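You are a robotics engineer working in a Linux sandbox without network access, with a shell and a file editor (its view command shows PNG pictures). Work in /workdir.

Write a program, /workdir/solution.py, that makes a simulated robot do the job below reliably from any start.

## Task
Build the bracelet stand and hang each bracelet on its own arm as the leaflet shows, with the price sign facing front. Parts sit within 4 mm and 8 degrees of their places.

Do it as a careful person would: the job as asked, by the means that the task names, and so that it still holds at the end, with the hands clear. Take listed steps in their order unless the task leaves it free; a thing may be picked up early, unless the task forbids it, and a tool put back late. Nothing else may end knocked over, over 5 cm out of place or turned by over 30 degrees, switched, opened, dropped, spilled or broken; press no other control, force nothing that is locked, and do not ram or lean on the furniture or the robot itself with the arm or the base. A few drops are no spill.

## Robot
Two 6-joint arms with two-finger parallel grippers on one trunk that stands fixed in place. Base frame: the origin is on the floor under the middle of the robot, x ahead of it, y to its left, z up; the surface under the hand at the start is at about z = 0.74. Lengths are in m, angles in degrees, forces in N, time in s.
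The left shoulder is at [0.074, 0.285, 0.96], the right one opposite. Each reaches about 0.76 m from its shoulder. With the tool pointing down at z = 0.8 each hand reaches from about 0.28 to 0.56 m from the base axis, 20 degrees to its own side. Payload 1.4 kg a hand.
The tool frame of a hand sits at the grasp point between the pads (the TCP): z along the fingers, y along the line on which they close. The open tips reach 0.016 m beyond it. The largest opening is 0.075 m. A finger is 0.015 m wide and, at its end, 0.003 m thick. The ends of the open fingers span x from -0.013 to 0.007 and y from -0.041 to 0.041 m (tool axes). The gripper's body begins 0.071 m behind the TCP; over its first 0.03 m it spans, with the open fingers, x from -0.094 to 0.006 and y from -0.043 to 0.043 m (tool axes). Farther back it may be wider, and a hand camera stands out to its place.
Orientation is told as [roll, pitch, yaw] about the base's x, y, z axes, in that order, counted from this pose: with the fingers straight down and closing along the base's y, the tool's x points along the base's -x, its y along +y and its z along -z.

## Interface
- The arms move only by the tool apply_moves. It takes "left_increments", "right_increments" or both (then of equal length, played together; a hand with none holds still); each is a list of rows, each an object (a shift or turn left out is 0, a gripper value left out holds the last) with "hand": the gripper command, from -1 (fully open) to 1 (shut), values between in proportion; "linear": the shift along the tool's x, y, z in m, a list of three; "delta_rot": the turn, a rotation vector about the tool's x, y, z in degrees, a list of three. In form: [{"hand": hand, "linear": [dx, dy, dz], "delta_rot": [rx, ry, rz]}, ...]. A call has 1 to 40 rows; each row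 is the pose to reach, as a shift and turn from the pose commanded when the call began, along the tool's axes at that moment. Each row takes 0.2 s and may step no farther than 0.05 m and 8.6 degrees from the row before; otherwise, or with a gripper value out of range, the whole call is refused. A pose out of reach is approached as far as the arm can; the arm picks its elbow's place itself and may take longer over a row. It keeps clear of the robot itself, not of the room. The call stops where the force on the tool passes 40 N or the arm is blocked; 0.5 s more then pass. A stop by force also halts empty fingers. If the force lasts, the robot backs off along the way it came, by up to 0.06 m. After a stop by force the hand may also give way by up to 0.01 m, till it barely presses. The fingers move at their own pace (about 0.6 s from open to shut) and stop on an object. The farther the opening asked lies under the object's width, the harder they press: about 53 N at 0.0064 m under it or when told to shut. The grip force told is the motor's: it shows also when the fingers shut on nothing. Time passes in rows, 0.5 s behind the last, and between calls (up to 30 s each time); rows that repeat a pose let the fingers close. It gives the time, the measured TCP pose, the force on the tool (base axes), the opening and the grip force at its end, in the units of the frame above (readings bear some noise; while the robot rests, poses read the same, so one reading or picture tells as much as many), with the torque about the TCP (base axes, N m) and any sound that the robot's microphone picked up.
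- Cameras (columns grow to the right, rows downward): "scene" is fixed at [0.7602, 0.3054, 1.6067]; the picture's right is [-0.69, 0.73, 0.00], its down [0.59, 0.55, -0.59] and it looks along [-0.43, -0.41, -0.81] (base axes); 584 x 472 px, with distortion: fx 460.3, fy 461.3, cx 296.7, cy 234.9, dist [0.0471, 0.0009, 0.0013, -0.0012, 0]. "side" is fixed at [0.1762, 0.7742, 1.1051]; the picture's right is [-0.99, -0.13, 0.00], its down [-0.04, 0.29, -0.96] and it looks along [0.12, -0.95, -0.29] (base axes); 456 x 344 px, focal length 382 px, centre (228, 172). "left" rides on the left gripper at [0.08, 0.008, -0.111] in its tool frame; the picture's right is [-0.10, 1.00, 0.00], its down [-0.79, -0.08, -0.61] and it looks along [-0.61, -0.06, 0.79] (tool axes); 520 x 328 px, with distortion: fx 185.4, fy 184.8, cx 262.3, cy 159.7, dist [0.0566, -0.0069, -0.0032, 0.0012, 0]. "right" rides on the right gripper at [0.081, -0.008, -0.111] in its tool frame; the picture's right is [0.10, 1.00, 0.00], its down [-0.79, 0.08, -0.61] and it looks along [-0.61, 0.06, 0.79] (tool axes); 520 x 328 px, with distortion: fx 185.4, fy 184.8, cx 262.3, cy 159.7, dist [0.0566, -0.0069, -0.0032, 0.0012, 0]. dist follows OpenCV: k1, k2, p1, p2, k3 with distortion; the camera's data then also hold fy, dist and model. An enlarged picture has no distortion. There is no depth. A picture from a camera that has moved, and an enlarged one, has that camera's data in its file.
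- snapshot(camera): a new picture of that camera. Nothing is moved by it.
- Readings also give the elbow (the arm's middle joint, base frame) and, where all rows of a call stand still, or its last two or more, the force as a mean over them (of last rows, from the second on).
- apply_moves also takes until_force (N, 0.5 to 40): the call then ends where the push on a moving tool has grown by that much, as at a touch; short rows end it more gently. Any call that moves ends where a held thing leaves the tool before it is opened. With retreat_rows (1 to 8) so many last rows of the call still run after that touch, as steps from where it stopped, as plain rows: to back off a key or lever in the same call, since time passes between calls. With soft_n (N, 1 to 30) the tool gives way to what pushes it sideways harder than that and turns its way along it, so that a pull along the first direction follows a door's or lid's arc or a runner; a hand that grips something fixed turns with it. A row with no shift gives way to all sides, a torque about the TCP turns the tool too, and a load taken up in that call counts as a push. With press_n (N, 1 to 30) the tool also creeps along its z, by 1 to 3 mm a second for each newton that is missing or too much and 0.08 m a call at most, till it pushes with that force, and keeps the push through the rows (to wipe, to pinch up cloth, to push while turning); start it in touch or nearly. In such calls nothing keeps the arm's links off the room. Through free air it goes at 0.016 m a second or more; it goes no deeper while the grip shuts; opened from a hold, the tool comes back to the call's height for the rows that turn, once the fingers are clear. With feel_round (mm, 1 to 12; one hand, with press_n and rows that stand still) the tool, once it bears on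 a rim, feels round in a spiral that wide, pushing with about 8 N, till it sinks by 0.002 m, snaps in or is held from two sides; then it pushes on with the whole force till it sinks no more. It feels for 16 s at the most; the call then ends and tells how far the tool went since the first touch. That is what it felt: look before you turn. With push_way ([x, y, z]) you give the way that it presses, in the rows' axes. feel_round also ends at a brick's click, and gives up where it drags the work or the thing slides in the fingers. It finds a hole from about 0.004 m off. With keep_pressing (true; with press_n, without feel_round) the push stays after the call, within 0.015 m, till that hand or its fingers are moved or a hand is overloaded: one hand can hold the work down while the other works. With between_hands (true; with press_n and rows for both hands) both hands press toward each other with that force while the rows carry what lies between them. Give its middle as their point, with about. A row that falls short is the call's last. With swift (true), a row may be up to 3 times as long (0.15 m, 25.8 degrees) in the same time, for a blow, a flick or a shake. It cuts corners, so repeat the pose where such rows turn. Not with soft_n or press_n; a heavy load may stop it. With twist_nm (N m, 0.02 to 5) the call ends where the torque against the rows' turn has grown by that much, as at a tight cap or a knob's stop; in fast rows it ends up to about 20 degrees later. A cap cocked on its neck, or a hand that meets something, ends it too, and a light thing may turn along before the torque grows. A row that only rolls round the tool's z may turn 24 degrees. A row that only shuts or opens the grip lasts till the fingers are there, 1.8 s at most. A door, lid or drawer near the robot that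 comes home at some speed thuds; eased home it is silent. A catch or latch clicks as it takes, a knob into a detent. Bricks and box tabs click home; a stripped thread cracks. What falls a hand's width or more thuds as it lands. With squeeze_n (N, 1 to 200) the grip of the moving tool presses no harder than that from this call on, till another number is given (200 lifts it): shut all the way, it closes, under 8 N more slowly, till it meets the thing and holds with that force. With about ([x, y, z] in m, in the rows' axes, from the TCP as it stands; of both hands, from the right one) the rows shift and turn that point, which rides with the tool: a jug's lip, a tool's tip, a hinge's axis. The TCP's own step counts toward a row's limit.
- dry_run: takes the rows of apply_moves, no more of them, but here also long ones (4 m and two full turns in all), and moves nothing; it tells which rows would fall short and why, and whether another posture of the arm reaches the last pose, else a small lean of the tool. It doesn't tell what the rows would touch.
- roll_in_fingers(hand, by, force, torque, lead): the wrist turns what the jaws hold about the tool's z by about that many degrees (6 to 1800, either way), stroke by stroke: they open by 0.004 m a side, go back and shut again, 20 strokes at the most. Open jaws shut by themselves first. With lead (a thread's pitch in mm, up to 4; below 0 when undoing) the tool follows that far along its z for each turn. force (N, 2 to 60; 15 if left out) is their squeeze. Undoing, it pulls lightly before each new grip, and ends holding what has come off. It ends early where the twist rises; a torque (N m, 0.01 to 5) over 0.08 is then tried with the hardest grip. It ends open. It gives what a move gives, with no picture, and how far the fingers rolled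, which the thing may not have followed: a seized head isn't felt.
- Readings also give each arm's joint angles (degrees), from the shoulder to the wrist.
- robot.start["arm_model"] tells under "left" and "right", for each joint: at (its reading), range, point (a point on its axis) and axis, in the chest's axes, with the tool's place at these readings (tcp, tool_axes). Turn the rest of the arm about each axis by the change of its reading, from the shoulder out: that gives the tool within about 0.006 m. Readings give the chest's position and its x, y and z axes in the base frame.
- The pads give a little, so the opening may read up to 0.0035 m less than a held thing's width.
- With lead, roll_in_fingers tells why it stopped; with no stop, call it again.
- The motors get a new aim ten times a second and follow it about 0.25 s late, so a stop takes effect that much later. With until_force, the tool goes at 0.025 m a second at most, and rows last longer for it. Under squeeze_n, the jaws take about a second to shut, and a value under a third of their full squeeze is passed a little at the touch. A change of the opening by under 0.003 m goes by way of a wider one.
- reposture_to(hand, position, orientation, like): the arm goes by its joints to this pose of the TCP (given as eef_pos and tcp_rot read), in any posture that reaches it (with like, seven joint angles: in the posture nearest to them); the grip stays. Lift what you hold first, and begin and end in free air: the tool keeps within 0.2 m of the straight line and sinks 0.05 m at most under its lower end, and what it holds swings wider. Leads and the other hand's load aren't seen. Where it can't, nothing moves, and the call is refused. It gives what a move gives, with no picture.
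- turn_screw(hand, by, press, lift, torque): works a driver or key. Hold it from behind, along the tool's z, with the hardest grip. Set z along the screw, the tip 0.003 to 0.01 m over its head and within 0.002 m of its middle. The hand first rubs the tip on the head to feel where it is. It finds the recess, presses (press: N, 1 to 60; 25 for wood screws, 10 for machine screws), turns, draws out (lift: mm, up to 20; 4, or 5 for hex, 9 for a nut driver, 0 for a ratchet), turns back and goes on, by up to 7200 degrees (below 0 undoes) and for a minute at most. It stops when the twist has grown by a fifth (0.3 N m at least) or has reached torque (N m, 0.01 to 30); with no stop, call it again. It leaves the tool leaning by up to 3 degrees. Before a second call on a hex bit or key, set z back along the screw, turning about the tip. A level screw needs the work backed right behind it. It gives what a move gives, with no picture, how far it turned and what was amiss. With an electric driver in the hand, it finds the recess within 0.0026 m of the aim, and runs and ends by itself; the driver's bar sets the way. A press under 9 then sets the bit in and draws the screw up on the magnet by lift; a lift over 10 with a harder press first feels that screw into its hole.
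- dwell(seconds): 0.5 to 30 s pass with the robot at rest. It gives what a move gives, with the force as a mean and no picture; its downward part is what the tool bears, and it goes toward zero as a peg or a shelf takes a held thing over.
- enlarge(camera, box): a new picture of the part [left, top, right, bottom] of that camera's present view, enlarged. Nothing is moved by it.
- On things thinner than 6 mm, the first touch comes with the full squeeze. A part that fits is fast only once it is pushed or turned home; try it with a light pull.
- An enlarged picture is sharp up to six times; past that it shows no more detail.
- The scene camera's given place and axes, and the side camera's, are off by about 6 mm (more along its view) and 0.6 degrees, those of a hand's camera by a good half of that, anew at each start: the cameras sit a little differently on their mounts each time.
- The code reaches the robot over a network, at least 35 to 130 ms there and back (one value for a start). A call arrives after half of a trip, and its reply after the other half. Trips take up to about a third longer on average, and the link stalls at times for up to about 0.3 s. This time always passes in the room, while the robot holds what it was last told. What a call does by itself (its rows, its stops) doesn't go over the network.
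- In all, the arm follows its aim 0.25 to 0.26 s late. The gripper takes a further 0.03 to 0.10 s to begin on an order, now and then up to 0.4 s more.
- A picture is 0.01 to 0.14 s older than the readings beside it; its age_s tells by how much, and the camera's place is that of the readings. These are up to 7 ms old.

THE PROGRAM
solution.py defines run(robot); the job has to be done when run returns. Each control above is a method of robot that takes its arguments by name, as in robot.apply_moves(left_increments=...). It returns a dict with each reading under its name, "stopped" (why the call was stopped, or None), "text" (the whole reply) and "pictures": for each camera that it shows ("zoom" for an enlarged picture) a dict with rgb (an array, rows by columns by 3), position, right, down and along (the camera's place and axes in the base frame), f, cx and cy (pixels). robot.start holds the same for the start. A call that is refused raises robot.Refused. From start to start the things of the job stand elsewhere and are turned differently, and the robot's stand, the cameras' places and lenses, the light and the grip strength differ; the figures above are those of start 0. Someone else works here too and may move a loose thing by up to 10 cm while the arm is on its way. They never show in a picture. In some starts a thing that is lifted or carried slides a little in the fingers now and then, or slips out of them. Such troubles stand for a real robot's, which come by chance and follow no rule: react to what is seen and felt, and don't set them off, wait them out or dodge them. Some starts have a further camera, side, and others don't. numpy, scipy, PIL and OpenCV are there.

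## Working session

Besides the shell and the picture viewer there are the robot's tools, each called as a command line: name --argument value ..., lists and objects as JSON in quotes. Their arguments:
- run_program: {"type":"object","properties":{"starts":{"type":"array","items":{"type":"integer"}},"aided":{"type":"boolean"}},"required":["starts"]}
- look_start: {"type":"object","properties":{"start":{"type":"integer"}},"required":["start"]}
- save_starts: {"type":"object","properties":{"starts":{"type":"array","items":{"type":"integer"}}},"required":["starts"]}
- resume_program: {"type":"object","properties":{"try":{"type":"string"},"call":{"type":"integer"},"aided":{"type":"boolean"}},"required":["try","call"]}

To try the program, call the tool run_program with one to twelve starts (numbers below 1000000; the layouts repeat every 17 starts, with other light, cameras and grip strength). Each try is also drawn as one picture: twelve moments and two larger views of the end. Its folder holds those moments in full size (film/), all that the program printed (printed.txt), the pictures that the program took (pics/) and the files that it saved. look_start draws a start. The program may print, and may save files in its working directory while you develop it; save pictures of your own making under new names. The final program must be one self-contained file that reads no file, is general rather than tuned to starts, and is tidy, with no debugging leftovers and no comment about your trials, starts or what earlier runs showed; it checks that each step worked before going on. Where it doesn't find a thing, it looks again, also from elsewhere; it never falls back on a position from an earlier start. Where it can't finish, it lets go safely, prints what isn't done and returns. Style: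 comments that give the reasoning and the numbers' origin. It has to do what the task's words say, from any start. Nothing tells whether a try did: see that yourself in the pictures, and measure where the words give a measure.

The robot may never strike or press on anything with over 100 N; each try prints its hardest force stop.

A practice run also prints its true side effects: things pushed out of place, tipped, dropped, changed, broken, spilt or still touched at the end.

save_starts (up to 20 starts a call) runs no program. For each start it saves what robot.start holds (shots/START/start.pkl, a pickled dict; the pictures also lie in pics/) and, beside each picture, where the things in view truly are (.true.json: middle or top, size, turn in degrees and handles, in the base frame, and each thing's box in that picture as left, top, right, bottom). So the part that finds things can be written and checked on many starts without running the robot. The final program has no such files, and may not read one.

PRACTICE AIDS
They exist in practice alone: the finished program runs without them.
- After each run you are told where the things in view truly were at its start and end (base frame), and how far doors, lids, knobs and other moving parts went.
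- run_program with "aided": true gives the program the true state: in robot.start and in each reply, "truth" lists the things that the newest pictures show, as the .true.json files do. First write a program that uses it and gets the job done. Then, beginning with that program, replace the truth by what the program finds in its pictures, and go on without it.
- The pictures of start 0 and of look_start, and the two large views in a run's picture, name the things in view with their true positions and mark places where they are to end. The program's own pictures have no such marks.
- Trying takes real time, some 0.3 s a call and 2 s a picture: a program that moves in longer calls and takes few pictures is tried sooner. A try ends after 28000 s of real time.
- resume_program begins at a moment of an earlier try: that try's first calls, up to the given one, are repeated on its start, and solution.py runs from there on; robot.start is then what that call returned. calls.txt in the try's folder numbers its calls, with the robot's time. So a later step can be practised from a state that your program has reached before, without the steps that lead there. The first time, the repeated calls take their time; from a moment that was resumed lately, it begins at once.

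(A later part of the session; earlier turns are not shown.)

```bash
cd /workdir; cat src/g_planning.py src/i_job.py
```

```text
# ------------------------------------------------------------------------------------ choosing grasps

# The open fingers keep this far from a part, and come and go along this much of the tool's axis.
PLAY, BACK = 0.007, 0.036
# A part waits this far over its joint; a shorter move would be spoilt by the joints' sticking.
HOVER = 0.012
# The costs below are rough risks on one scale, on which passing a part to the other hand counts this much.
PASSING = 2.5

Hold = namedtuple("Hold", "cost hand grasp width poses")


class Site:
    """Where a part is taken or left: the poses that it may have, and the shifts that lead it away."""

    def __init__(self, poses, way, costs=0.0):
        self.poses, self.way = np.reshape(poses, (-1, 4, 4)), np.array(way, float)
        self.costs = costs * np.ones(len(self.poses))

    def stops(self, H):
        """Hand poses that the site calls for, each with the gap between the pads and the part."""
        return ([(H @ at(z=-back), PLAY) for back in (0, BACK / 2, BACK)]
                + [(at(*shift) @ H, 0) for shift in self.way])

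    def postures(self, hand, grasps, slack):
        """Cost for each grasp and each of the poses, from the nearness of the joints' ends."""
        H, slack = (self.poses[None] @ grasps[:, None]).reshape(-1, 4, 4), min(slack, 1.0)
        index = np.flatnonzero(headroom(inverse(hand.side, H)) > -slack)
        least = np.min([headroom(inverse(hand.side, T)) for T, _ in self.stops(H[index])], 0)
        costs = np.full(len(H), np.inf)
        costs[index] = np.where(least > -slack, 2.5 * np.exp(-least / 7), np.inf)
        return costs.reshape(len(grasps), -1) + self.costs

    def crowding(self, hand, grasps, widths, costs, obstacles, slack):
        """Adds to such costs, for each grasp's best poses, what the nearness of obstacles is worth."""
        most = min(max(12, 1500 // len(costs)), costs.shape[1])
        costs = np.where(costs <= np.sort(costs, 1)[:, most - 1:most], costs, np.inf)
        g, p = np.nonzero(np.isfinite(costs))
        room = np.full(len(g), 0.03)
        for T, play in self.stops(self.poses[p] @ grasps[g]):
            i = np.flatnonzero(room > -0.001 * slack)
            if len(i):
                points = arm_balls(hand.side, inverse(hand.side, T[i]), widths[g[i]] + 2 * play)
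                room[i] = np.minimum(room[i], arm_room(points, obstacles))
        costs[g, p] += np.where(room > -0.001 * slack, 5 * np.exp(-np.maximum(room, -0.004) / 0.004), np.inf)
        return costs


def bar_through(part):
    """The bar that runs through a bracelet; None if there is none."""
    return next((bar for bar in part.world.bodies if bar.kind == "bar" and part.kind in BRACELETS and not bar.lost
                 and (abs((inv(bar.pose) @ part.pose)[:3, 3]) < [0.085, 0.02, 0.025]).all()), None)


def origin(part):
    """The site at which a part is taken. A bracelet that hangs is only raised off its bar."""
    return Site(part.pose, [(0, 0, 0.005)] if bar_through(part) else [(0, 0, 0.015), (0, 0, 0.032)])


class Joint:
    """A plug-in joint. The part sinks by depth to its seat on the parent; tip is its spot that enters first."""

    def __init__(self, parent, seat, depth, lead_in, tip=EYE):
        self.parent, self.seat, self.depth, self.lead_in, self.tip = parent, seat, depth, lead_in, tip

    def pose(self, height=0.0):
        return self.parent.pose @ at(z=height) @ self.seat

    @property
    def mouth(self):
        return self.pose(self.depth) @ self.tip

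    def guesses(self):
        """Poses that a part may have been left in here, home or on the rim, each with its covariance and parent."""
        return [(self.seat, spread([0.0003, 0.0003, 0.001], 0.7), self.parent),
                (at(z=self.depth) @ self.seat, spread([0.003, 0.003, 0.002], 2), self.parent)]

    def take(self, part):
        part.put(*self.guesses()[0])
        part.give = spread([0.0005, 0.0005, 0.005], 1.5)

    def holds(self, part):
        return part.parent is self.parent and (part.bears or gap(part.local @ self.tip, self.seat @ self.tip)[0] < 0.003)

    def site(self, part):
        return Site(self.pose() @ part.shape.turns, [(0, 0, self.depth / 2), (0, 0, self.depth + HOVER)])


class Peg:
    """A bracelet's place on an arm of a bar. Unless exact, any place on that arm will do."""
    # The ring's inside, and how far its middle hangs under the bar's axis.
    INSIDE = Beads.CIRCLE - Beads.BEAD
    DROOP = INSIDE - 0.0155

    def __init__(self, parent, x, exact):
        self.parent, self.seat, self.exact = parent, at(x, 0, -self.DROOP) @ rz(90), exact

    def guesses(self):
        return [(at(x) @ self.seat @ rz(yaw), spread([0.001, 0.004, 0.001], [3, 6, 7]), self.parent)
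                for x in (0, -0.012, 0.012, -0.024, 0.024) for yaw in (0, -18, 18)]

    def take(self, part):
        part.put(*self.guesses()[0])

    def holds(self, part):
        # The task allows 4 mm and 8 degrees; a little of that is left to the error of sight.
        off, askew = abs(part.local[0, 3] - self.seat[0, 3]), np.degrees(np.arccos(min(abs(part.local[0, 1]), 1)))
        return part.parent is self.parent and (off < 0.0035 and askew < 7.5 if self.exact else off < 0.03)

    def site(self, part):
        """The ring is let go just over the bar. A lean, for the hand's sake, swings out by itself; a twist stays."""
        bar, x = self.parent.pose, self.seat[0, 3]
        # The bar dips under the ring by the play in its socket, so that the ring lands a little farther out.
        release = bar @ at(-0.0005 * np.sign(x), 0, 0.003) @ self.seat
        yaw, lean = (a.ravel() for a in np.meshgrid([-12, -4, 0, 4, 12], [-24, -12, 0, 12, 24]))
        poses = release @ at(z=self.INSIDE) @ rz(yaw) @ rx(lean) @ at(z=-self.INSIDE)
        # It comes from 22 mm past the bar's end, with the bar in its middle.
        outs = [0] if bar_through(part) else np.linspace(0, 0.108 - abs(x), 3)
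        way = [np.sign(x) * out * bar[:3, 0] + [0, 0, 0.008 * (len(outs) > 1)] for out in outs]
        others, balls = scenery(part, self.parent), part.shape.balls
        room = np.min([clearance(apply(at(*s) @ poses, balls[:, :3]), balls[:, 3], others) for s in way], 0)
        costs = (yaw / 2.5) ** 2 + (lean / 20) ** 2 + 3 * np.exp(-room / 0.003)
        keep = np.argsort(costs)[:17]
        return Site(chain(poses[keep], part.shape.turns), way, np.repeat(costs[keep], len(part.shape.turns)))


def scenery(part, *without):
    """The obstacles that stay while a part is handled."""
    return [(SHAPES["trunk"], EYE)] + [b.obstacle for b in part.world.bodies if b not in (part, *without)]


def best_holds(hand, sites, grasps, widths, costs, obstacles, slack=0.0):
    """Grasps that serve at all the sites, best first. With slack the hand may graze things by so many mm."""
    tables = []
    for site in sites:
        tables.append(np.vstack([site.postures(hand, grasps[i:i + 100], slack) for i in range(0, len(grasps), 100)]))
        keep = np.isfinite(tables[-1]).any(1)
        grasps, widths, costs, tables = grasps[keep], widths[keep], costs[keep], [t[keep] for t in tables]
        if not keep.any():
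            return []
    least = costs + sum(t.min(1) for t in tables)
    order, found = np.argsort(least), []
    for first in range(0, len(order), 100):
        i, rated = order[first:first + 100], []
        if len(found) > 30 and min(f.cost for f in found) < least[i[0]] + 0.3:
            break
        for site, table in zip(sites, tables):
            if len(i):
                rated.append(site.crowding(hand, grasps[i], widths[i], table[i], obstacles, slack))
                keep = np.isfinite(rated[-1]).any(1)
                i, rated = i[keep], [r[keep] for r in rated]
        found += [Hold(costs[k] + sum(r[n].min() for r in rated), hand, grasps[k], widths[k],
                       [site.poses[r[n].argmin()] for site, r in zip(sites, rated)]) for n, k in enumerate(i)]
    return sorted(found, key=lambda f: f.cost)


def hand_balls(hold):
    """The balls of a hand that holds a part or backs away from it, in the part's frame."""
    fingers = [apply(at(y=s * (hold.width / 2 + play)), FINGER_BALLS[:, :3] * [1, s, 1])
               for play in (0, PLAY) for s in (1, -1)]
    return apply(hold.grasp, np.vstack([np.array(ARM_BALLS[6])[:, :3]] + fingers))


def sharing(first, second):
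    """For each pair from two lists of holds, the cost of having both hands on the part."""
    radii = np.r_[RADII[HAND], RADII[FINGERS]]
    theirs = np.vstack([hand_balls(hold) for hold in second])
    gaps = np.array([((cdist(theirs, hand_balls(hold)) - radii).min(1).reshape(len(second), -1) - radii).min(1)
                     for hold in first])
    return np.where(gaps > 0.004, PASSING + 5 * np.exp(-abs(gaps) / 0.005), np.inf)


def meeting(giver, taker, part, obstacles):
    """A pose of the part in free air at which one hold can follow the other; None if there is none."""
    one, two = giver.hand.side, taker.hand.side
    poses = forward(one, uniform(LOW + 8, HIGH - 8, (20000, 6))) @ inv(giver.grasp)
    poses = poses[(abs(poses[:, :3, 3] - [0.4, 0, 1.02]) < [0.2, 0.25, 0.16]).all(1)]
    poses = (at(*RANDOM.normal(0, 0.04, (3, 12, 1))) @ poses).reshape(-1, 4, 4)
    q = np.array([inverse(side, poses @ hold.grasp @ at(z=-back))
                  for back in (0, BACK + 0.02) for side, hold in ((one, giver), (two, taker))])
    spare = headroom(q).min(0)
    for i in np.argsort(-spare)[:40]:
        a, b = arm_balls(one, q[0, i], giver.width), arm_balls(two, q[1, i], taker.width)
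        apart = cdist(a, b) - RADII - RADII[:, None]
        apart[HAND, HAND] = 1
        load = apply(poses[i], part.shape.balls[:, :3])
        if (spare[i] > 4 and apart.min() > 0.025 and arm_room(np.array([a, b]), obstacles).min() > 0.028
                and clearance(load[None], part.shape.balls[:, 3], obstacles)[0] > 0.028):
            return poses[i]
    return None


def plan(part, goal, slack=0):
    """The holds that bring a part to its goal, from the first (or present) one on.

    The last has the part's final pose; one that takes the part from the other hand has their meeting pose first.
    A part at the very end of the reach calls for more samples and for slack: a finger may brush the table.
    """
    hands, obstacles = part.world.arms, scenery(part)
    there, (grasps, widths, costs) = goal.site(part), part.shape.grasps(4000 * (1 + 2 * slack))
    if part.kind in POSTS or part.kind in ("cone", "sign"):
        # The hand's own camera sees the joint only in this band before the fingers.
        costs = costs + 0.8 * (abs(inv(grasps)[:, 0, 3] - 0.042) > 0.033)

    def some(hand, site):
        """Holds of all sorts that serve at one site."""
        found = best_holds(hand, [site], grasps[::3], widths[::3], 0 * costs[::3], obstacles, slack)[:60]
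        own = {g.tobytes(): c for g, c in zip(grasps, costs)}
        found = [hold._replace(cost=hold.cost + own[hold.grasp.tobytes()]) for hold in found]
        return found + best_holds(hand, [site], grasps[1::3], widths[1::3], costs[1::3], obstacles, slack)[:40]

    if part.parent in hands:
        here, now = None, Hold(0, part.parent, inv(part.local), part.parent.opening, [])
        direct = best_holds(now.hand, [there], now.grasp[None], np.array([now.width]), np.zeros(1), obstacles, slack + 1.5)
    else:
        here = origin(part)
        direct = sum((best_holds(hand, [here, there], grasps, widths, costs, obstacles, slack)[:1] for hand in hands), [])
    best = min(direct, key=lambda hold: hold.cost, default=None)
    bound = np.inf if best is None else best.cost - (0 if here else 3)
    chains, givers = [], hands if bound > PASSING + 1 and not bar_through(part) else []
    firsts = {hand: some(hand, here) if here else [now] * (hand is now.hand) for hand in givers}
    lasts = {hand: some(hand, there) for hand in givers}
    for hand in (hand for hand in givers if firsts[hand]):
        start, direct_ends, own_ends = firsts[hand], lasts[hand.other], lasts[hand]
        before = np.array([hold.cost for hold in start])[:, None]
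        if direct_ends:
            total = before + sharing(start, direct_ends) + [hold.cost for hold in direct_ends]
            chains += [(total[i, j], [start[i], direct_ends[j]]) for j, i in enumerate(total.argmin(0))]
        if own_ends:
            # The other hand holds the part for a moment, so that this one can take it anew.
            middles = [Hold(costs[k], hand.other, grasps[k], widths[k], []) for k in choice(len(grasps), 80)]
            into, onward = before + sharing(start, middles), sharing(middles, own_ends) + [h.cost for h in own_ends]
            chains += [(into[:, m].min() + hold.cost + onward[m].min(),
                        [start[into[:, m].argmin()], hold, own_ends[onward[m].argmin()]]) for m, hold in enumerate(middles)]
    for cost, holds in sorted(chains, key=lambda c: c[0])[:25]:
        if cost < bound:
            poses = [meeting(a, b, part, obstacles) for a, b in zip(holds, holds[1:])]
            if all(pose is not None for pose in poses):
                return holds[:1] + [hold._replace(poses=[pose] + hold.poses) for hold, pose in zip(holds[1:], poses)]
    if best is None and slack == 4:
        raise Missing(part, "has no grasp that brings it to its place")
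    return [best] if best else plan(part, goal, slack + 2)


# -------------------------------------------------------------------------------------------- the job

# Views that between them cover the table, for the left hand: x, y, z, yaw, tilt. They differ widely in
# posture, which lets the filter tell the joints' errors from the things' places. The last looks out over
# the table's side, where only a thing that has fallen can be.
SURVEY = [(0.30, 0.40, 1.02, 10, 8), (0.40, 0.30, 1.03, 0, 20), (0.30, 0.30, 1.01, -90, 0),
          (0.30, 0.08, 1.0, -90, 0), (0.30, 0.12, 1.02, -25, 8), (0.27, 0.25, 1.01, -40, -3), (0.22, 0.52, 1.02, 80, 0)]


# Large and tall things are sought first; what they account for is no evidence for the rest.
THINGS = ["base", "rack", "tall post", "medium post", *FIXTURES, "bar 1", "bar 2", "bar 3", *BRACELETS, "sign",
          "short post", "cone"]


class Job:
    def __init__(self, robot):
        self.world = World(robot)
        self.hands = self.world.arms
        self.things = {name: Body(self.world, name.rstrip(" 123")) for name in THINGS}
        self.slots = {self.things[colour]: Body(self.world, "slot") for colour in BRACELETS}
        # The parts that have been handled, with the goals where they may be found.
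        self.handled, self.touch_ups, self.inspected = {}, Counter(), set()
        self.known, self.surveyed, self.roomy, self.home, self.first_sight = {}, False, False, None, None

    def prepare(self):
        """Ties each hand's camera to its fingers and clears the view."""
        world = self.world
        for hand in self.hands:
            x, y, _ = hand.pose[:3, 3]
            hand.drive(hand.between(hand.angles, hand.reach(tool(x - 0.02, y, 1.02, 0, 6)), 0.02)[1:], grip=FULL_OPEN)
            view = picture(world, hand.name, cube(hand.pose, (0.01, 0.05, 0.018)))
            match = Match(view, [Fingertip(hand, 1), Fingertip(hand, -1)], 6, 0.8)
            if match.score > 0.55:
                match.commit()
            world.remove(view)
            hand.park()

    def keep_view(self, hand, points=None):
        view = picture(self.world, hand.name, points)
        view.attach(None)
        return view

    def survey(self):
        """Pictures of the whole table from the free hands, each time from somewhat different places."""
        views = []
        for hand in self.hands:
            hand.park()
        for hand in (hand for hand in self.hands if not hand.held):
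            hand.grip(0.004)
            for x, y, z, yaw, tilt in RANDOM.normal(SURVEY, [0.01, 0.02, 0, 8, 3]) if self.surveyed else SURVEY[:-1]:
                # A view that the stand is in the way of is raised.
                poses = tool(x, y * hand.side, z + np.array([0, 0.03, 0.06]), yaw * hand.side, tilt)
                q = inverse(hand.side, poses)
                for pose in poses[(headroom(q) > 0) & (hand.room(np.nan_to_num(q), hand.obstacles()) > 0.025)][:1]:
                    with suppress(Trouble):
                        hand.travel(pose)
                        views.append(self.keep_view(hand))
            hand.park()
        if self.surveyed:
            # With the hands parked as at first, the fixed camera shows what has come to lie somewhere since.
            views.append(picture(self.world, "scene"))
            views[-1].compare(self.first_sight)
        return views + [self.keep_view(hand) for hand in self.hands if hand.held]

    def stands(self, body, views):
        """Whether nothing in the views speaks against where a body is thought to be."""
        if body.lost:
            return False
        # A post that bears a bar is hard to see, but cannot have moved without it.
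        if body.kind in FIXTURES or body.parent in self.hands or body.kind in POSTS and body.bears:
            return True
        before = self.world.snapshot()
        if confirm(body, views, unseen=1) > 0.7:
            return True
        self.world.restore(before)
        return False

    def guesses(self, body, views, trust):
        """Where a body may be; its present place gets a bonus of trust."""
        if body.parent in self.hands:
            guesses = guesses_in_hand(body, next(view for view in views if view.name == body.parent.name))
            return [(guesses[0][0] + trust, body.local, body.give / 4, body.parent)] + guesses
        evidence, goal = Evidence(views, WORK_AREA, body), self.handled.get(body)
        guesses = guesses_for(body, evidence, self.surveyed)
        for guess in goal.guesses()[::-1] if goal else ():
            guesses.insert(0, (evidence.score(body.shape, goal.parent.pose @ guess[0]) + 0.2, *guess))
        if not body.lost:
            guesses.insert(0, (evidence.score(body.shape, body.pose) + trust, body.local, body.give / 4, body.parent))
        return guesses

    def seek(self, body, views, trust):
        """Puts a body where the views make it likeliest; tells whether they bear that out well."""
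        before, give = self.known[body]
        support = best_guess(body, views, self.guesses(body, views, trust), *((12, 10) if body.kind == "base" else (4, 3)))
        stayed = gap(before, body.pose)[0] < 0.008 and not body.lost
        if stayed:
            body.give = give
        body.fallen |= self.surveyed and body.kind == "bar" and (not stayed or gap(before, body.pose)[1] > 30)
        T = body.pose
        if body in self.slots and abs(T[2, 3] - TABLE - body.shape.rests[0, 2, 3]) < 0.005:
            # A bracelet that stands upright is in a slot of a holder.
            self.slots[body].local = at(T[0, 3], T[1, 3], TABLE) @ rz(np.degrees(np.arctan2(-T[0, 1], T[1, 1])))
        print("   seek", body.kind, "%.2f" % support, body.pose[:3, 3] * 1e3, stayed)
        found = support > (0.55 if stayed or body.kind in FIXTURES else 0.73)
        if found and not self.surveyed and body.kind not in FIXTURES:
            self.world.ground.append(T[:2, 3])
        return found

    def look_closer(self, body, views, trust):
        """Looks at the likeliest places of a body in turn, enlarged and then from near by, till one is borne out."""
        visited = []
        while len(visited) < 4 and len(views) < 30:
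            poses = [pose if parent is None else parent.pose @ pose for _, pose, _, parent in self.guesses(body, views, 0)]
            poses = [body.pose] * (not body.lost) + poses
            poses = [pose for pose in poses if all(gap(pose, place)[0] > 0.05 for place in visited)] + poses
            if not poses:
                return
            visited.append(poses[0])
            spots = apply(poses[0], [p for _, p in body.shape.spots])
            if self.surveyed and share_seen(self.world, "scene", spots, body) > 0.5:
                views.append(picture(self.world, "scene", cube(at(*spots.mean(0)), (0.11, 0.11, 0))))
                fit(views[-1], [], neighbours(self.world, spots.mean(0), body))
                if self.seek(body, views, trust):
                    return
            for hand in sorted((h for h in self.hands if not h.held), key=lambda h: -h.side * spots[0, 1]):
                hand.other.park()
                if go_and_see(hand, spots, body, across=poses[0][:3, [0, 2]] * (body.kind == "sign"), floor=TABLE + 0.1):
                    views.append(self.keep_view(hand))
                    fit(views[-1], [], neighbours(self.world, spots.mean(0), body))
                    if self.seek(body, views, trust):
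                        return
                    break

    def take_stock(self, suspect=None):
        """Finds all things, or those again that are no longer where they were."""
        world, doubtful = self.world, []
        for view in list(world.views):
            world.remove(view)
        views = self.survey()
        self.known = {body: (body.pose, body.give) for body in self.things.values()}
        for name, body in self.things.items():
            if bar_through(body):
                # A hand may have brushed it, which only a close look tells.
                self.inspected.add(body)
                doubtful.append((body, views, 0))
            elif body is suspect or not self.stands(body, views):
                # Small things have look-alikes in the clutter, so it takes more to believe that they have moved.
                trust = 0.4 if body is not suspect and body.shape.draw else 0.1
                found = self.seek(body, views, trust)
                if not found and name in FIXTURES:
                    # In a wrong place it would hide the things that really are there.
                    body.forget()
                elif not found:
                    doubtful.append((body, views, trust))
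            if name == "medium post" and not self.surveyed:
                # The large things, now known, tie the fixed camera to the hands.
                views.append(picture(world, "scene"))
                self.first_sight = views[-1].rgb
                match = Match(views[-1], [b for b in world.bodies if not b.lost] or [body], 8)
                if match.score > 0.6:
                    match.commit()
        for doubt in doubtful:
            self.look_closer(*doubt)
        for view in views:
            world.remove(view)
        self.surveyed = True

    def steps(self):
        """The leaflet's steps as (part, goal); within a step the place farthest from the robot comes first."""
        things, base = self.things, self.things["base"]
        posts = sorted(POSTS, key=lambda name: -(base.pose @ at(y=POSTS[name][1]))[0, 3])
        # The bars are alike. The farthest suits the farthest post, as the hand must lean for both.
        bars = sorted((things[f"bar {k}"] for k in "123"), key=lambda bar: (bar.parent not in self.hands, -bar.pose[0, 3]))
        mounted = {bar.parent.kind: bar for bar in bars if isinstance(bar.parent, Body)}
        loose = [bar for bar in bars if bar not in mounted.values()]
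        bars = {name: mounted.get(name) or loose.pop(0) for name in posts}
        rings = sorted(BRACELETS, key=lambda c: (BRACELETS[c][0] != "tall post", posts.index(BRACELETS[c][0])))
        return ([(things[name], Joint(base, at(0, POSTS[name][1], BASE_TOP - TENON), TENON, 0.0015)) for name in posts]
                + [(bars[name], Joint(things[name], at(z=POSTS[name][0] - TENON + BAR_HALF), TENON, 0.0015, at(z=-BAR_HALF)))
                   for name in posts]
                + [(things["cone"], Joint(base, at(*CONE_HOLE, BASE_TOP - 0.012), 0.012, 0.001)),
                   (things["sign"], Joint(base, at(*SIGN_SLOT, BASE_TOP - SIGN_DEPTH), SIGN_DEPTH, 0.0005))]
                # A bracelet swings when it is let go, so only a later look can tell that it hangs askew.
                + [(things[c], Peg(bars[BRACELETS[c][0]], BRACELETS[c][1], things[c] in self.inspected)) for c in rings])

    def undone(self):
        """The steps still to be done. Setting a bracelet right may upset others, so it comes last and twice at most."""
        steps = [(part, goal, bar_through(part) is goal.parent) for part, goal in self.steps() if not goal.holds(part)]
        return ([(part, goal) for part, goal, hangs in steps if not hangs]
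                + [(part, goal) for part, goal, hangs in steps if hangs and self.touch_ups[part] < 2])

    def hardship(self, shift):
        """What placing the cone and the sign, at the very front, would cost were the stand shifted so."""
        world, base = self.world, self.things["base"]
        before, total = world.snapshot(), 0
        base.local = at(*shift) @ base.local
        for part, goal in self.undone():
            if part.kind in ("cone", "sign"):
                site, grasps, obstacles = goal.site(part), part.shape.grasps(3000), scenery(part)
                total += min((h.cost for hand in self.hands for h in best_holds(hand, [site], *grasps, obstacles)), default=20)
            goal.take(part)
        world.restore(before)
        return total

    def make_room(self):
        """Shifts the stand where it stands too near the robot or too far; it must stay within 5 cm."""
        base, now = self.things["base"], self.hardship([0, 0, 0])
        self.home = base.pose if self.home is None else self.home
        print("   hardship", now)
        if now > 7:
            rim = apply(base.pose, line(at(y=-0.13), at(y=0.13), 0.02)[:, None, :3, 3] + [(x, 0, 0.013) for x in (-0.1, 0, 0.1)])
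            others = [(b.shape, b.pose) for b in self.world.bodies if b.root is not base]
            shifts = apply(rz(around(90)), [(0.04, 0, 0)])[:, 0] + (self.home - base.pose)[:3, 3]
            shifts = [shift for shift in shifts if clearance(rim + shift, 0, others).min() > 0.003]
            costs = [self.hardship(shift) for shift in shifts]
            print("   hardship", shifts, costs)
            if costs and min(costs) < now - 3:
                drag(self.things["medium post"], shifts[np.argmin(costs)])
        self.roomy = True

    def deliver(self, part, goal):
        if part.lost or goal.parent.lost:
            raise Missing(part if part.lost else goal.parent, "has not been found")
        self.touch_ups[part] += bool(bar_through(part))
        self.inspected.discard(part)
        for hand in self.hands:
            if hand.held not in (None, part):
                set_down(hand)
        if part.kind == "bar" and part.fallen:
            find_socket(part)
        for _ in range(6):
            holds = plan(part, goal)
            if part.parent not in self.hands:
                pick(holds[0], part)
                self.handled[part] = goal
            elif len(holds) > 1:
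                take_over(holds[1], part)
            else:
                return (plug if isinstance(goal, Joint) else hang)(holds[0], part, goal)
        raise Trouble(f"the {part.kind} finds no hold that suits its place")

    def recover(self, trouble, failures):
        """Brings the hands and the knowledge of the scene back into order."""
        for hand in self.hands:
            back_off(hand)
        if isinstance(trouble, Missing):
            self.take_stock(trouble.body)
        elif failures > 1 or any(part.lost for part in self.handled):
            self.take_stock(next((part for part, _ in self.undone()[:1] if part.parent not in self.hands), None))
        # A hold that has failed three times is given up for a new one.
        for hand in self.hands:
            if hand.held and failures % 3 == 0:
                with suppress(Trouble):
                    set_down(hand)

    def work(self):
        """Goes through the steps till a last survey finds them all done, or till eight tries in a row fail."""
        trouble, failures = None, 0
        for _ in range(50):
            try:
                if trouble:
                    self.recover(trouble, failures)
                if not self.surveyed:
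                    self.prepare()
                if not (self.surveyed and self.undone()):
                    self.take_stock()
                if not self.undone():
                    return
                if not self.roomy and self.undone()[0][0].kind not in POSTS:
                    self.make_room()
                self.deliver(*self.undone()[0])
                trouble, failures = None, 0
            # A fit or a plan that breaks down in its numbers is a failed try like any other.
            except (Trouble, ArithmeticError, LookupError, ValueError) as error:
                print("Trying again:", error)
                trouble, failures = error, failures + 1
                if failures == 8:
                    return

    def leave(self):
        """Puts down what is still held and takes the hands clear, with three tries for each."""
        for hand in self.hands * 3:
            with suppress(Trouble):
                back_off(hand)
                if hand.held:
                    set_down(hand)
                hand.park()


def run(robot):
    job = Job(robot)
    job.work()
    job.leave()
    undone = [part.kind + " bracelet" * (part.kind in BRACELETS) for part, goal in job.steps() if not goal.holds(part)]
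    print("Not in place: " + ", ".join(undone) if undone else "The stand is built and the bracelets hang on it.")
```

```bash
cd /workdir; cat src/h_skills.py
```

```text
# ------------------------------------------------------------------------------------- handling a part

def make_sure(hand, body, face_on=False):
    """Sees a body where it is thought to be, with another camera or from elsewhere if need be."""
    world, spots = hand.world, apply(body.pose, [p for _, p in body.shape.spots])
    face_on |= body.kind in BRACELETS and body.parent in world.arms
    names = [name for name in (hand.name, "scene", hand.other.name) if share_seen(world, name, spots, body) > 0.3]
    best, verdicts = [name for name in names if not (face_on and edge_on(world.cameras[name], body))], []
    for name in best or names * bool(hand.other.held):
        verdicts.append(look(world, name, [body], hull_of(body, 0.025))[body])
        if verdicts[-1]:
            return
    # With both hands at the part there is no looking from elsewhere; it is enough that no view speaks against it.
    if hand.other.held is body and False not in verdicts:
        return
    if not hand.other.held and go_and_see(hand.other, spots, body, across=body.pose[:3, [0, 2]] * face_on):
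        look(world, hand.other.name, [], spots, enlarged=False)
        seen = look(world, hand.other.name, [body], hull_of(body, 0.025))[body]
        hand.other.park()
        if seen:
            return
    raise Missing(body)


def look_round(hand, centre, *bodies):
    """Ties the hand to all that stands about a place, and makes sure of the bodies named."""
    for body, seen in look(hand.world, hand.name, bodies, centre[None], enlarged=False).items():
        if seen is False:
            make_sure(hand, body)


def check_hold(hand):
    """Finds out how the part sits in the fingers, where it may have slid or turned."""
    part = hand.held
    if not hand.grips():
        raise Missing(part, "has slipped out of the fingers")
    # It slides mostly downward, which the hand's own camera may not notice.
    down = np.r_[hand.pose[2, :3] * [0.003, 0, 0.003] @ part.local[:3, :3], 0, 0, 0]
    part.loosen(in_hand(part.local, [0.001, 0.0001, 0.001], [0.2, 1, 0.2]) + np.outer(down, down))
    make_sure(hand, part)


def close_on(hold, part):
    """Brings a hand to a part that stands somewhere or is held by the other hand, and shuts it there.

    Gives the part's pose in the hand.
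    """
    hand, world = hold.hand, part.world

    def aim(back):
        return part.pose @ hold.grasp @ at(z=-back)

    hand.travel(aim(BACK), hold.width + 2 * PLAY, short=0.06)
    look_round(hand, part.pose[:3, 3], part)
    hand.travel(aim(BACK))
    for back in (BACK / 2, 0):
        make_sure(hand, part)
        hand.slide(aim(back))
    # The pads set three of the six freedoms right as they shut.
    local = inv(hold.grasp @ from_twist(to_twist(inv(aim(0)) @ hand.pose) * [1, 0, 1, 0, 1, 0]))
    hand.grip(0)
    hand.width = hold.width
    if not (hand.grips() and hold.width - 0.005 < hand.opening < hold.width + 0.004):
        hand.grip(hold.width + 2 * PLAY)
        hand.withdraw(hand.pose @ at(z=-BACK))
        raise Missing(part, "is not between the fingers")
    return local


def grasp(hold, part):
    local = close_on(hold, part)
    part.put(local, in_hand(local, [0.001, 0.0004, 0.001], [1, 2, 1]), hold.hand)
    part.give = in_hand(local, [0.012, 0.001, 0.012], [1.5, 10, 1.5]) + spread(0, [0, 8 * (part.kind in BRACELETS), 0])
    hold.hand.load(part)


def let_go(hand):
    hand.load(None)
    hand.grip(hand.width + 2 * PLAY)
    hand.withdraw(hand.pose @ at(z=-BACK))


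def back_off(hand):
    """Leaves a tight place the way that is safe there: a part is lifted, other things are let go of."""
    part = hand.held
    if part and not hand.grips():
        part.forget()
        part.fallen = True
        hand.load(None)
    elif part and bar_through(part):
        part.attach(bar_through(part))
        hand.load(None)
    if not hand.held and hand.grips() and hand.grip_force > 10:
        hand.grip(hand.opening + 2 * PLAY)
    if hand.room(hand.angles[None], hand.obstacles())[0] < 0.004 and not (hand.held and part.kind in BRACELETS):
        with suppress(Trouble):
            hand.withdraw(at(z=0.03) @ hand.pose if hand.held else hand.pose @ at(z=-0.03))


def find_socket(bar):
    """Turns the frame of a bar that may lie on any side, so that it suits the socket."""
    world, turns, hollow = bar.world, rx([0, 90, 180, 270]), [None] * 4
    grid = np.array([(x, y, 0) for x in np.linspace(-0.005, 0.005, 4) for y in np.linspace(-0.005, 0.005, 4)])
    samples = np.vstack([grid, rectangle(0.021, 0.023, 0)]) - [0, 0, BAR_HALF]

    def examine(name):
        view = picture(world, name, hull_of(bar))
        seen = fit(view, [bar])[bar]
        things = [(b.shape, inv(view.pose) @ b.pose, 0.001) for b in world.bodies if b is not bar]
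        for k, face in enumerate(inv(view.pose) @ bar.pose @ turns):
            points = apply(face, samples)
            if seen and hollow[k] is None and face[:3, 2] @ points[0] > 0.3 * norm(points[0]) and view.shows(points, things).all():
                u, v = view.pixels(points).round().astype(int).T
                levels = cv2.GaussianBlur(view.rgb, (0, 0), 1)[v, u].sum(1)
                # A plain side varies by a tenth or so; the socket is half as bright as its rim, or less.
                hollow[k] = bool(levels[:16].min() < 0.7 * np.median(levels[16:]))
                print("   side", k, name, "%.2f" % (levels[:16].min() / np.median(levels[16:])))
        world.remove(view)

    examine("scene")
    for k in (2, 1, 3):
        face = bar.pose @ turns[k]
        for hand in sorted((h for h in world.arms if not h.held), key=lambda h: h.side * (0.1 * face[1, 2] - face[1, 3])):
            if True not in hollow and hollow[k] is None:
                hand.other.park()
                face = bar.pose @ turns[k]
                if go_and_see(hand, apply(face @ at(z=-0.001), samples), across=2 * face[:3, :2]):
                    look_round(hand, face[:3, 3])
                    examine(hand.name)
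    bar.reframe(turns[hollow.index(True) if True in hollow else hollow.index(None) if None in hollow else 0])
    bar.fallen = True not in hollow and hollow.count(None) != 1


def comes_along(hand, bearer, seat):
    """Whether the thing that the held part stood in has been lifted with it."""
    world = hand.world
    view, before = picture(world, hand.name), world.snapshot()
    bearer.loosen(spread([0.003, 0.003, 0.015], 2))
    match = Match(view, [bearer], 12)
    risen = (view.pose @ match.moved(0) @ seat - bearer.pose @ seat)[2, 3]
    world.restore(before)
    world.remove(view)
    print("   along %.2f %.1f" % (match.score, risen * 1e3))
    return match.score > 0.6 and risen > 0.014


def pick(hold, part):
    hand, bearer, seat, way = hold.hand, part.parent, part.local, origin(part).way
    hand.other.park()
    grasp(hold, part)
    start = hand.pose
    hand.slide(*[at(*shift) @ start for shift in way], step=0.003)
    # A tenon can wedge in its hole.
    if bearer is not None and part.kind in POSTS and comes_along(hand, bearer, seat):
        hand.slide(start, step=0.002)
        part.put(seat, spread(0.0005, 1), bearer)
        let_go(hand)
        raise Missing(bearer, "was lifted with the " + part.kind)
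    check_hold(hand)


def take_over(hold, part):
    giver = hold.hand.other
    hold.hand.park()
    giver.travel(hold.poses[0] @ inv(part.local))
    check_hold(giver)
    grasp(hold, part)
    let_go(giver)
    check_hold(hold.hand)


def shaken(hand, parent):
    """Any touch may have nudged the stand, bent the arm or turned the part between the pads."""
    hand.held.loosen(in_hand(hand.held.local, [0.0007, 0.0001, 0.0007], [0.1, 0.5, 0.1]))
    parent.root.loosen(resting(parent.root.pose, 0.001, 0.3, 0.01))
    hand.loosen(0.3)


def watch(hand, parent, spot, half, within):
    """Looks at the held part and its parent about a spot, till their gap there is known within so much."""
    world, part, witnesses = hand.world, hand.held, []

    def look_with(name):
        before = part.local
        if share_seen(world, name, cube(spot, half / 2), part, parent) > 0.3:
            if look(world, name, [part, parent], cube(spot, half), shifted=name != hand.name)[part]:
                witnesses.append(world.cameras[name])
            # What the hand's own camera told is void if the part turns out to sit otherwise.
            if gap(before, part.local)[0] > 0.003 and name != hand.name:
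                look_with(hand.name)

    def unseen():
        """Seen by its edge alone, the sign can seem far surer of its place than it is."""
        return part.kind == "sign" and all(edge_on(camera, part) for camera in witnesses)

    def doubt():
        A = adjoint(inv(at(*spot[:3, 3])) @ part.pose)[:3]
        values, vectors = np.linalg.eigh(A @ world.doubt(part, parent) @ A.T * np.outer([1, 1, 0.5], [1, 1, 0.5]))
        return np.sqrt(values[-1]), vectors[:, -1:]

    if not hand.grips() or False in look(world, hand.name, [part, parent], cube(spot, half), shifted=False).values():
        check_hold(hand)
        look_round(hand, spot[:3, 3], parent)
        look_with(hand.name)
    for name in (hand.other.name, "scene"):
        if doubt()[0] > within * 0.7 or unseen():
            look_with(name)
    for _ in range(2):
        across = part.pose[:3, [0, 2]] if unseen() else doubt()[1]
        if (doubt()[0] > within or unseen()) and go_and_see(hand.other, cube(spot, half / 2), part, parent, across=across):
            look_round(hand.other, spot[:3, 3])
            look_with(hand.other.name)
    print("   doubt %.2f" % (doubt()[0] * 1e3))


def plug(hold, part, joint):
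    """Sets the held part into its joint, sees it home and lets go."""
    hand, parent, depth = hold.hand, joint.parent, joint.depth
    turn = inv(hold.poses[-1]) @ joint.pose()
    part.reframe(turn)
    # Where more than one side of a fallen bar could not be seen, these are tried in turn.
    unsure = part.kind == "bar" and part.fallen
    # A degree's turn moves the ends of the sign by all of its slot's play.
    half, askew = (0.04, 0.4) if part.kind == "sign" else (0.02, 1.0)

    def aim(height, shift=(0, 0), yaw=0):
        return joint.pose(height) @ at(*shift) @ rz(yaw) @ inv(part.local)

    def tip():
        return (part.local @ joint.tip)[:3, 3]

    def offset():
        return apply(inv(joint.pose() @ joint.tip) @ hand.pose, [tip()])[0]

    def poised(shift, askew):
        return hand.poised(aim(depth - joint.lead_in, shift), tip(), HOVER + joint.lead_in, askew)

    def wiggle(target, goal):
        """Circles about a target under a light, growing push, till the part is down to a goal height.

        The circling keeps the joints from sticking, so that the hole can lead the part. The arm skids off
        what it presses on, so each round is shifted by what the last one missed.
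        """
        middle = target
        for count in range(7):
            if offset()[2] > goal:
                height = min(offset()[2], depth) - 0.001
                circle = [aim(height, middle + 0.0014 * rz(a)[:2, 0], 2 * askew * rz(a)[1, 0]) for a in range(45, 720, 60)]
                hand.slide(*circle, aim(height, middle), press=0.6 + 0.3 * count, point=joint.mouth[:3, 3])
                middle = np.clip(middle + 0.7 * (target - offset()[:2]), -0.006, 0.006)
                print("   wiggled", offset() * 1e3)
        return offset()[2] <= goal

    def enter(shift):
        shaken(hand, parent)
        for _ in range(2):
            watch(hand, parent, joint.mouth @ at(z=HOVER / 2), half, 0.0005)
            print("   offset", offset() * 1e3)
            if hand.line_up(lambda: poised(shift, askew), askew) < 0.5:
                break
        hand.lower(tip(), offset()[2] - depth + 0.005)
        print("   lowered", offset() * 1e3)
        return wiggle(shift, depth - 0.0035)

    def sink():
        for _ in range(2):
            for newtons in (0, 4, 8):
                if offset()[2] > 0.001:
                    hand.slide(aim(-0.002, offset()[:2] / 2), step=0.002, press=newtons, point=joint.mouth[:3, 3])
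                    print("   pushed", newtons, offset() * 1e3)
            shaken(hand, parent)
            watch(hand, parent, joint.mouth, half, 0.001)
            print("   offset", offset() * 1e3)
            if offset()[2] < 0.0025:
                return True
            wiggle(offset()[:2] / 2, offset()[2] - 0.002)
        return False

    hand.other.park()
    hand.travel(aim(depth + HOVER + 0.004), short=0.05)
    check_hold(hand)
    look_round(hand, joint.mouth[:3, 3], parent, part)
    # The soft wrist lets a blocked part skid away from it but not toward it, so the aim is a little short.
    strut = apply(inv(joint.mouth), [links(hand.side, hand.reach(aim(depth)))[4][:3, 3]])[0]
    short = joint.lead_in / 3 * np.clip(5 * strut[:2] / max(strut[2], 0.01), -1, 1)
    hand.travel(at(z=0.002) @ forward(hand.side, poised(short, 0)))
    for attempt in range(2 if unsure else 6):
        # Should the sight be a little off, later tries scatter round the aim.
        if enter(short + RANDOM.normal(0, 0.0002 * attempt, 2)) and sink():
            break
        hand.slide(aim(depth + 0.003, offset()[:2]), aim(depth + HOVER), step=0.002)
        part.loosen(in_hand(part.local, [0.002, 0.0003, 0.002], [0.3, 2, 0.3]))
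        check_hold(hand)
    else:
        if unsure:
            part.reframe(inv(turn) @ rx(90))
        raise Trouble(f"the {part.kind} does not enter its joint")
    joint.take(part)
    let_go(hand)
    make_sure(hand, part, face_on=part.kind == "sign")


def hang(hold, part, peg):
    """Threads the held bracelet onto its bar, unless it is on already, and lets go."""
    hand, bar = hold.hand, peg.parent
    local, way = inv(bar.pose) @ hold.poses[-1], peg.site(part).way

    def aim(shift):
        return at(*shift) @ bar.pose @ local @ inv(part.local)

    def miss():
        """How far the ring is from where it is to be let go, in the bar's axes."""
        return (inv(bar.pose) @ part.pose - local)[:3, 3]

    print("   twist %.0f lean %.0f" % (np.degrees(np.arctan(local[1, 1] / local[0, 1])), np.degrees(np.arcsin(local[2, 1]))))
    if not bar_through(part):
        hand.other.park()
        hand.travel(aim(way[-1]), short=0.05)
        check_hold(hand)
        look_round(hand, bar.pose[:3, 3], bar, part)
        hand.travel(aim(way[-1]))
        look_round(hand, bar.pose[:3, 3], bar, part)
        check_hold(hand)
        shaken(hand, bar)
        watch(hand, bar, bar.pose @ at(np.sign(local[0, 3]) * 0.09), 0.05, 0.0012)
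    hand.slide(*[aim(shift) for shift in way[::-1]])
    shaken(hand, bar)
    watch(hand, bar, part.pose, 0.055, 0.0015)
    print("   threaded", miss() * 1e3)
    if norm(miss() - way[0]) > 0.013:
        hand.withdraw(at(*way[-1] - way[0]) @ hand.pose)
        raise Missing(part, "bracelet has not slipped onto its bar")
    for count in range(5):
        if not count or abs(miss()[0]) > 0.0007:
            hand.slide(aim([0, 0, 0]), step=0.002)
            print("   placed", miss() * 1e3)
    part.reframe(min(part.shape.turns, key=lambda T: gap(peg.seat, local @ T)[1]))
    peg.take(part)
    let_go(hand)
    look_round(hand, bar.pose[:3, 3], bar)
    make_sure(hand, part)


def set_down(hand):
    """Puts the held part on a free patch of the table."""
    part, world = hand.held, hand.world
    obstacles, balls, n = hand.obstacles(), part.shape.balls, 1500
    spots = RANDOM.dirichlet(np.full(len(world.ground), 0.05), n) @ world.ground + RANDOM.normal(0, 0.01, (n, 2))
    # A bar lies as well on any of its sides.
    rests = chain(part.shape.rests, rx(around(90)) if part.kind == "bar" else EYE)
    # Where the fingers would meet the table, it may be let go up to a centimetre over it.
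    poses = chain(at(*spots.T, TABLE + choice([0.002, 0.006, 0.01], n)) @ rz(uniform(-180, 180, n)), rests)
    room = clearance(apply(poses, balls[:, :3]), balls[:, 3], obstacles, 0, 0.05)
    # It must lie safely, so the freer it is and the lower its middle, the better.
    costs = 100 * (apply(poses, [part.shape.middle])[:, 0, 2] - TABLE - room)
    free, turns = room > 0.008, part.shape.turns[::len(part.shape.turns) // 8 + 1]
    site = Site(chain(poses[free], turns), [(0, 0, 0.03)], np.repeat(costs[free], len(turns)))
    holds = best_holds(hand, [site], inv(part.local)[None], np.array([hand.width]), np.zeros(1), obstacles, 1.5)
    if not holds:
        raise Trouble(f"no place to set the {part.kind} down")
    pose = holds[0].poses[0]
    hand.travel(at(z=0.03) @ pose @ inv(part.local))
    look_round(hand, pose[:3, 3])
    hand.slide(pose @ inv(part.local))
    part.put(at(z=TABLE - apply(pose, part.shape.corners)[:, 2].min()) @ pose, resting(pose, 0.005, 6))
    let_go(hand)


def drag(post, shift):
    """Shifts the stand over the table by a post that stands in it."""
    world, base, obstacles = post.world, post.parent, scenery(post)
    grasps, widths, costs = post.shape.grasps(3000)
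    # Held low, the post levers least in its hole.
    costs += 30 * (apply(post.pose, grasps[:, :3, 3])[:, 2] - TABLE)
    holds = [h for hand in world.arms for h in best_holds(hand, [Site(post.pose, [shift])], grasps, widths, costs, obstacles)[:1]]
    if not holds:
        raise Trouble("no grasp to shift the stand by")
    hold = min(holds, key=lambda h: h.cost)
    hand, way = hold.hand, shift / norm(shift)
    hand.other.park()
    close_on(hold, post)
    start, before = hand.pose, base.pose
    # The soft arm would trail by 5 mm for each newton of the stand's friction, so it is told to pull as well.
    with suppress(Trouble):
        for newtons in range(4, 13):
            if (hand.pose - start)[:3, 3] @ way < norm(shift) - 0.005:
                hand.slide(at(*shift) @ start, step=0.002, press=newtons, point=start[:3, 3], way=way)
    turn = hand.pose @ inv(start)
    moved = at(*hand.pose[:2, 3]) @ rz(np.degrees(np.arctan2(turn[1, 0], turn[0, 0]))) @ at(*-start[:2, 3]) @ before
    base.put(moved, resting(moved, 0.005, 4))
    let_go(hand)
    look_round(hand, post.pose[:3, 3], base, post)
```

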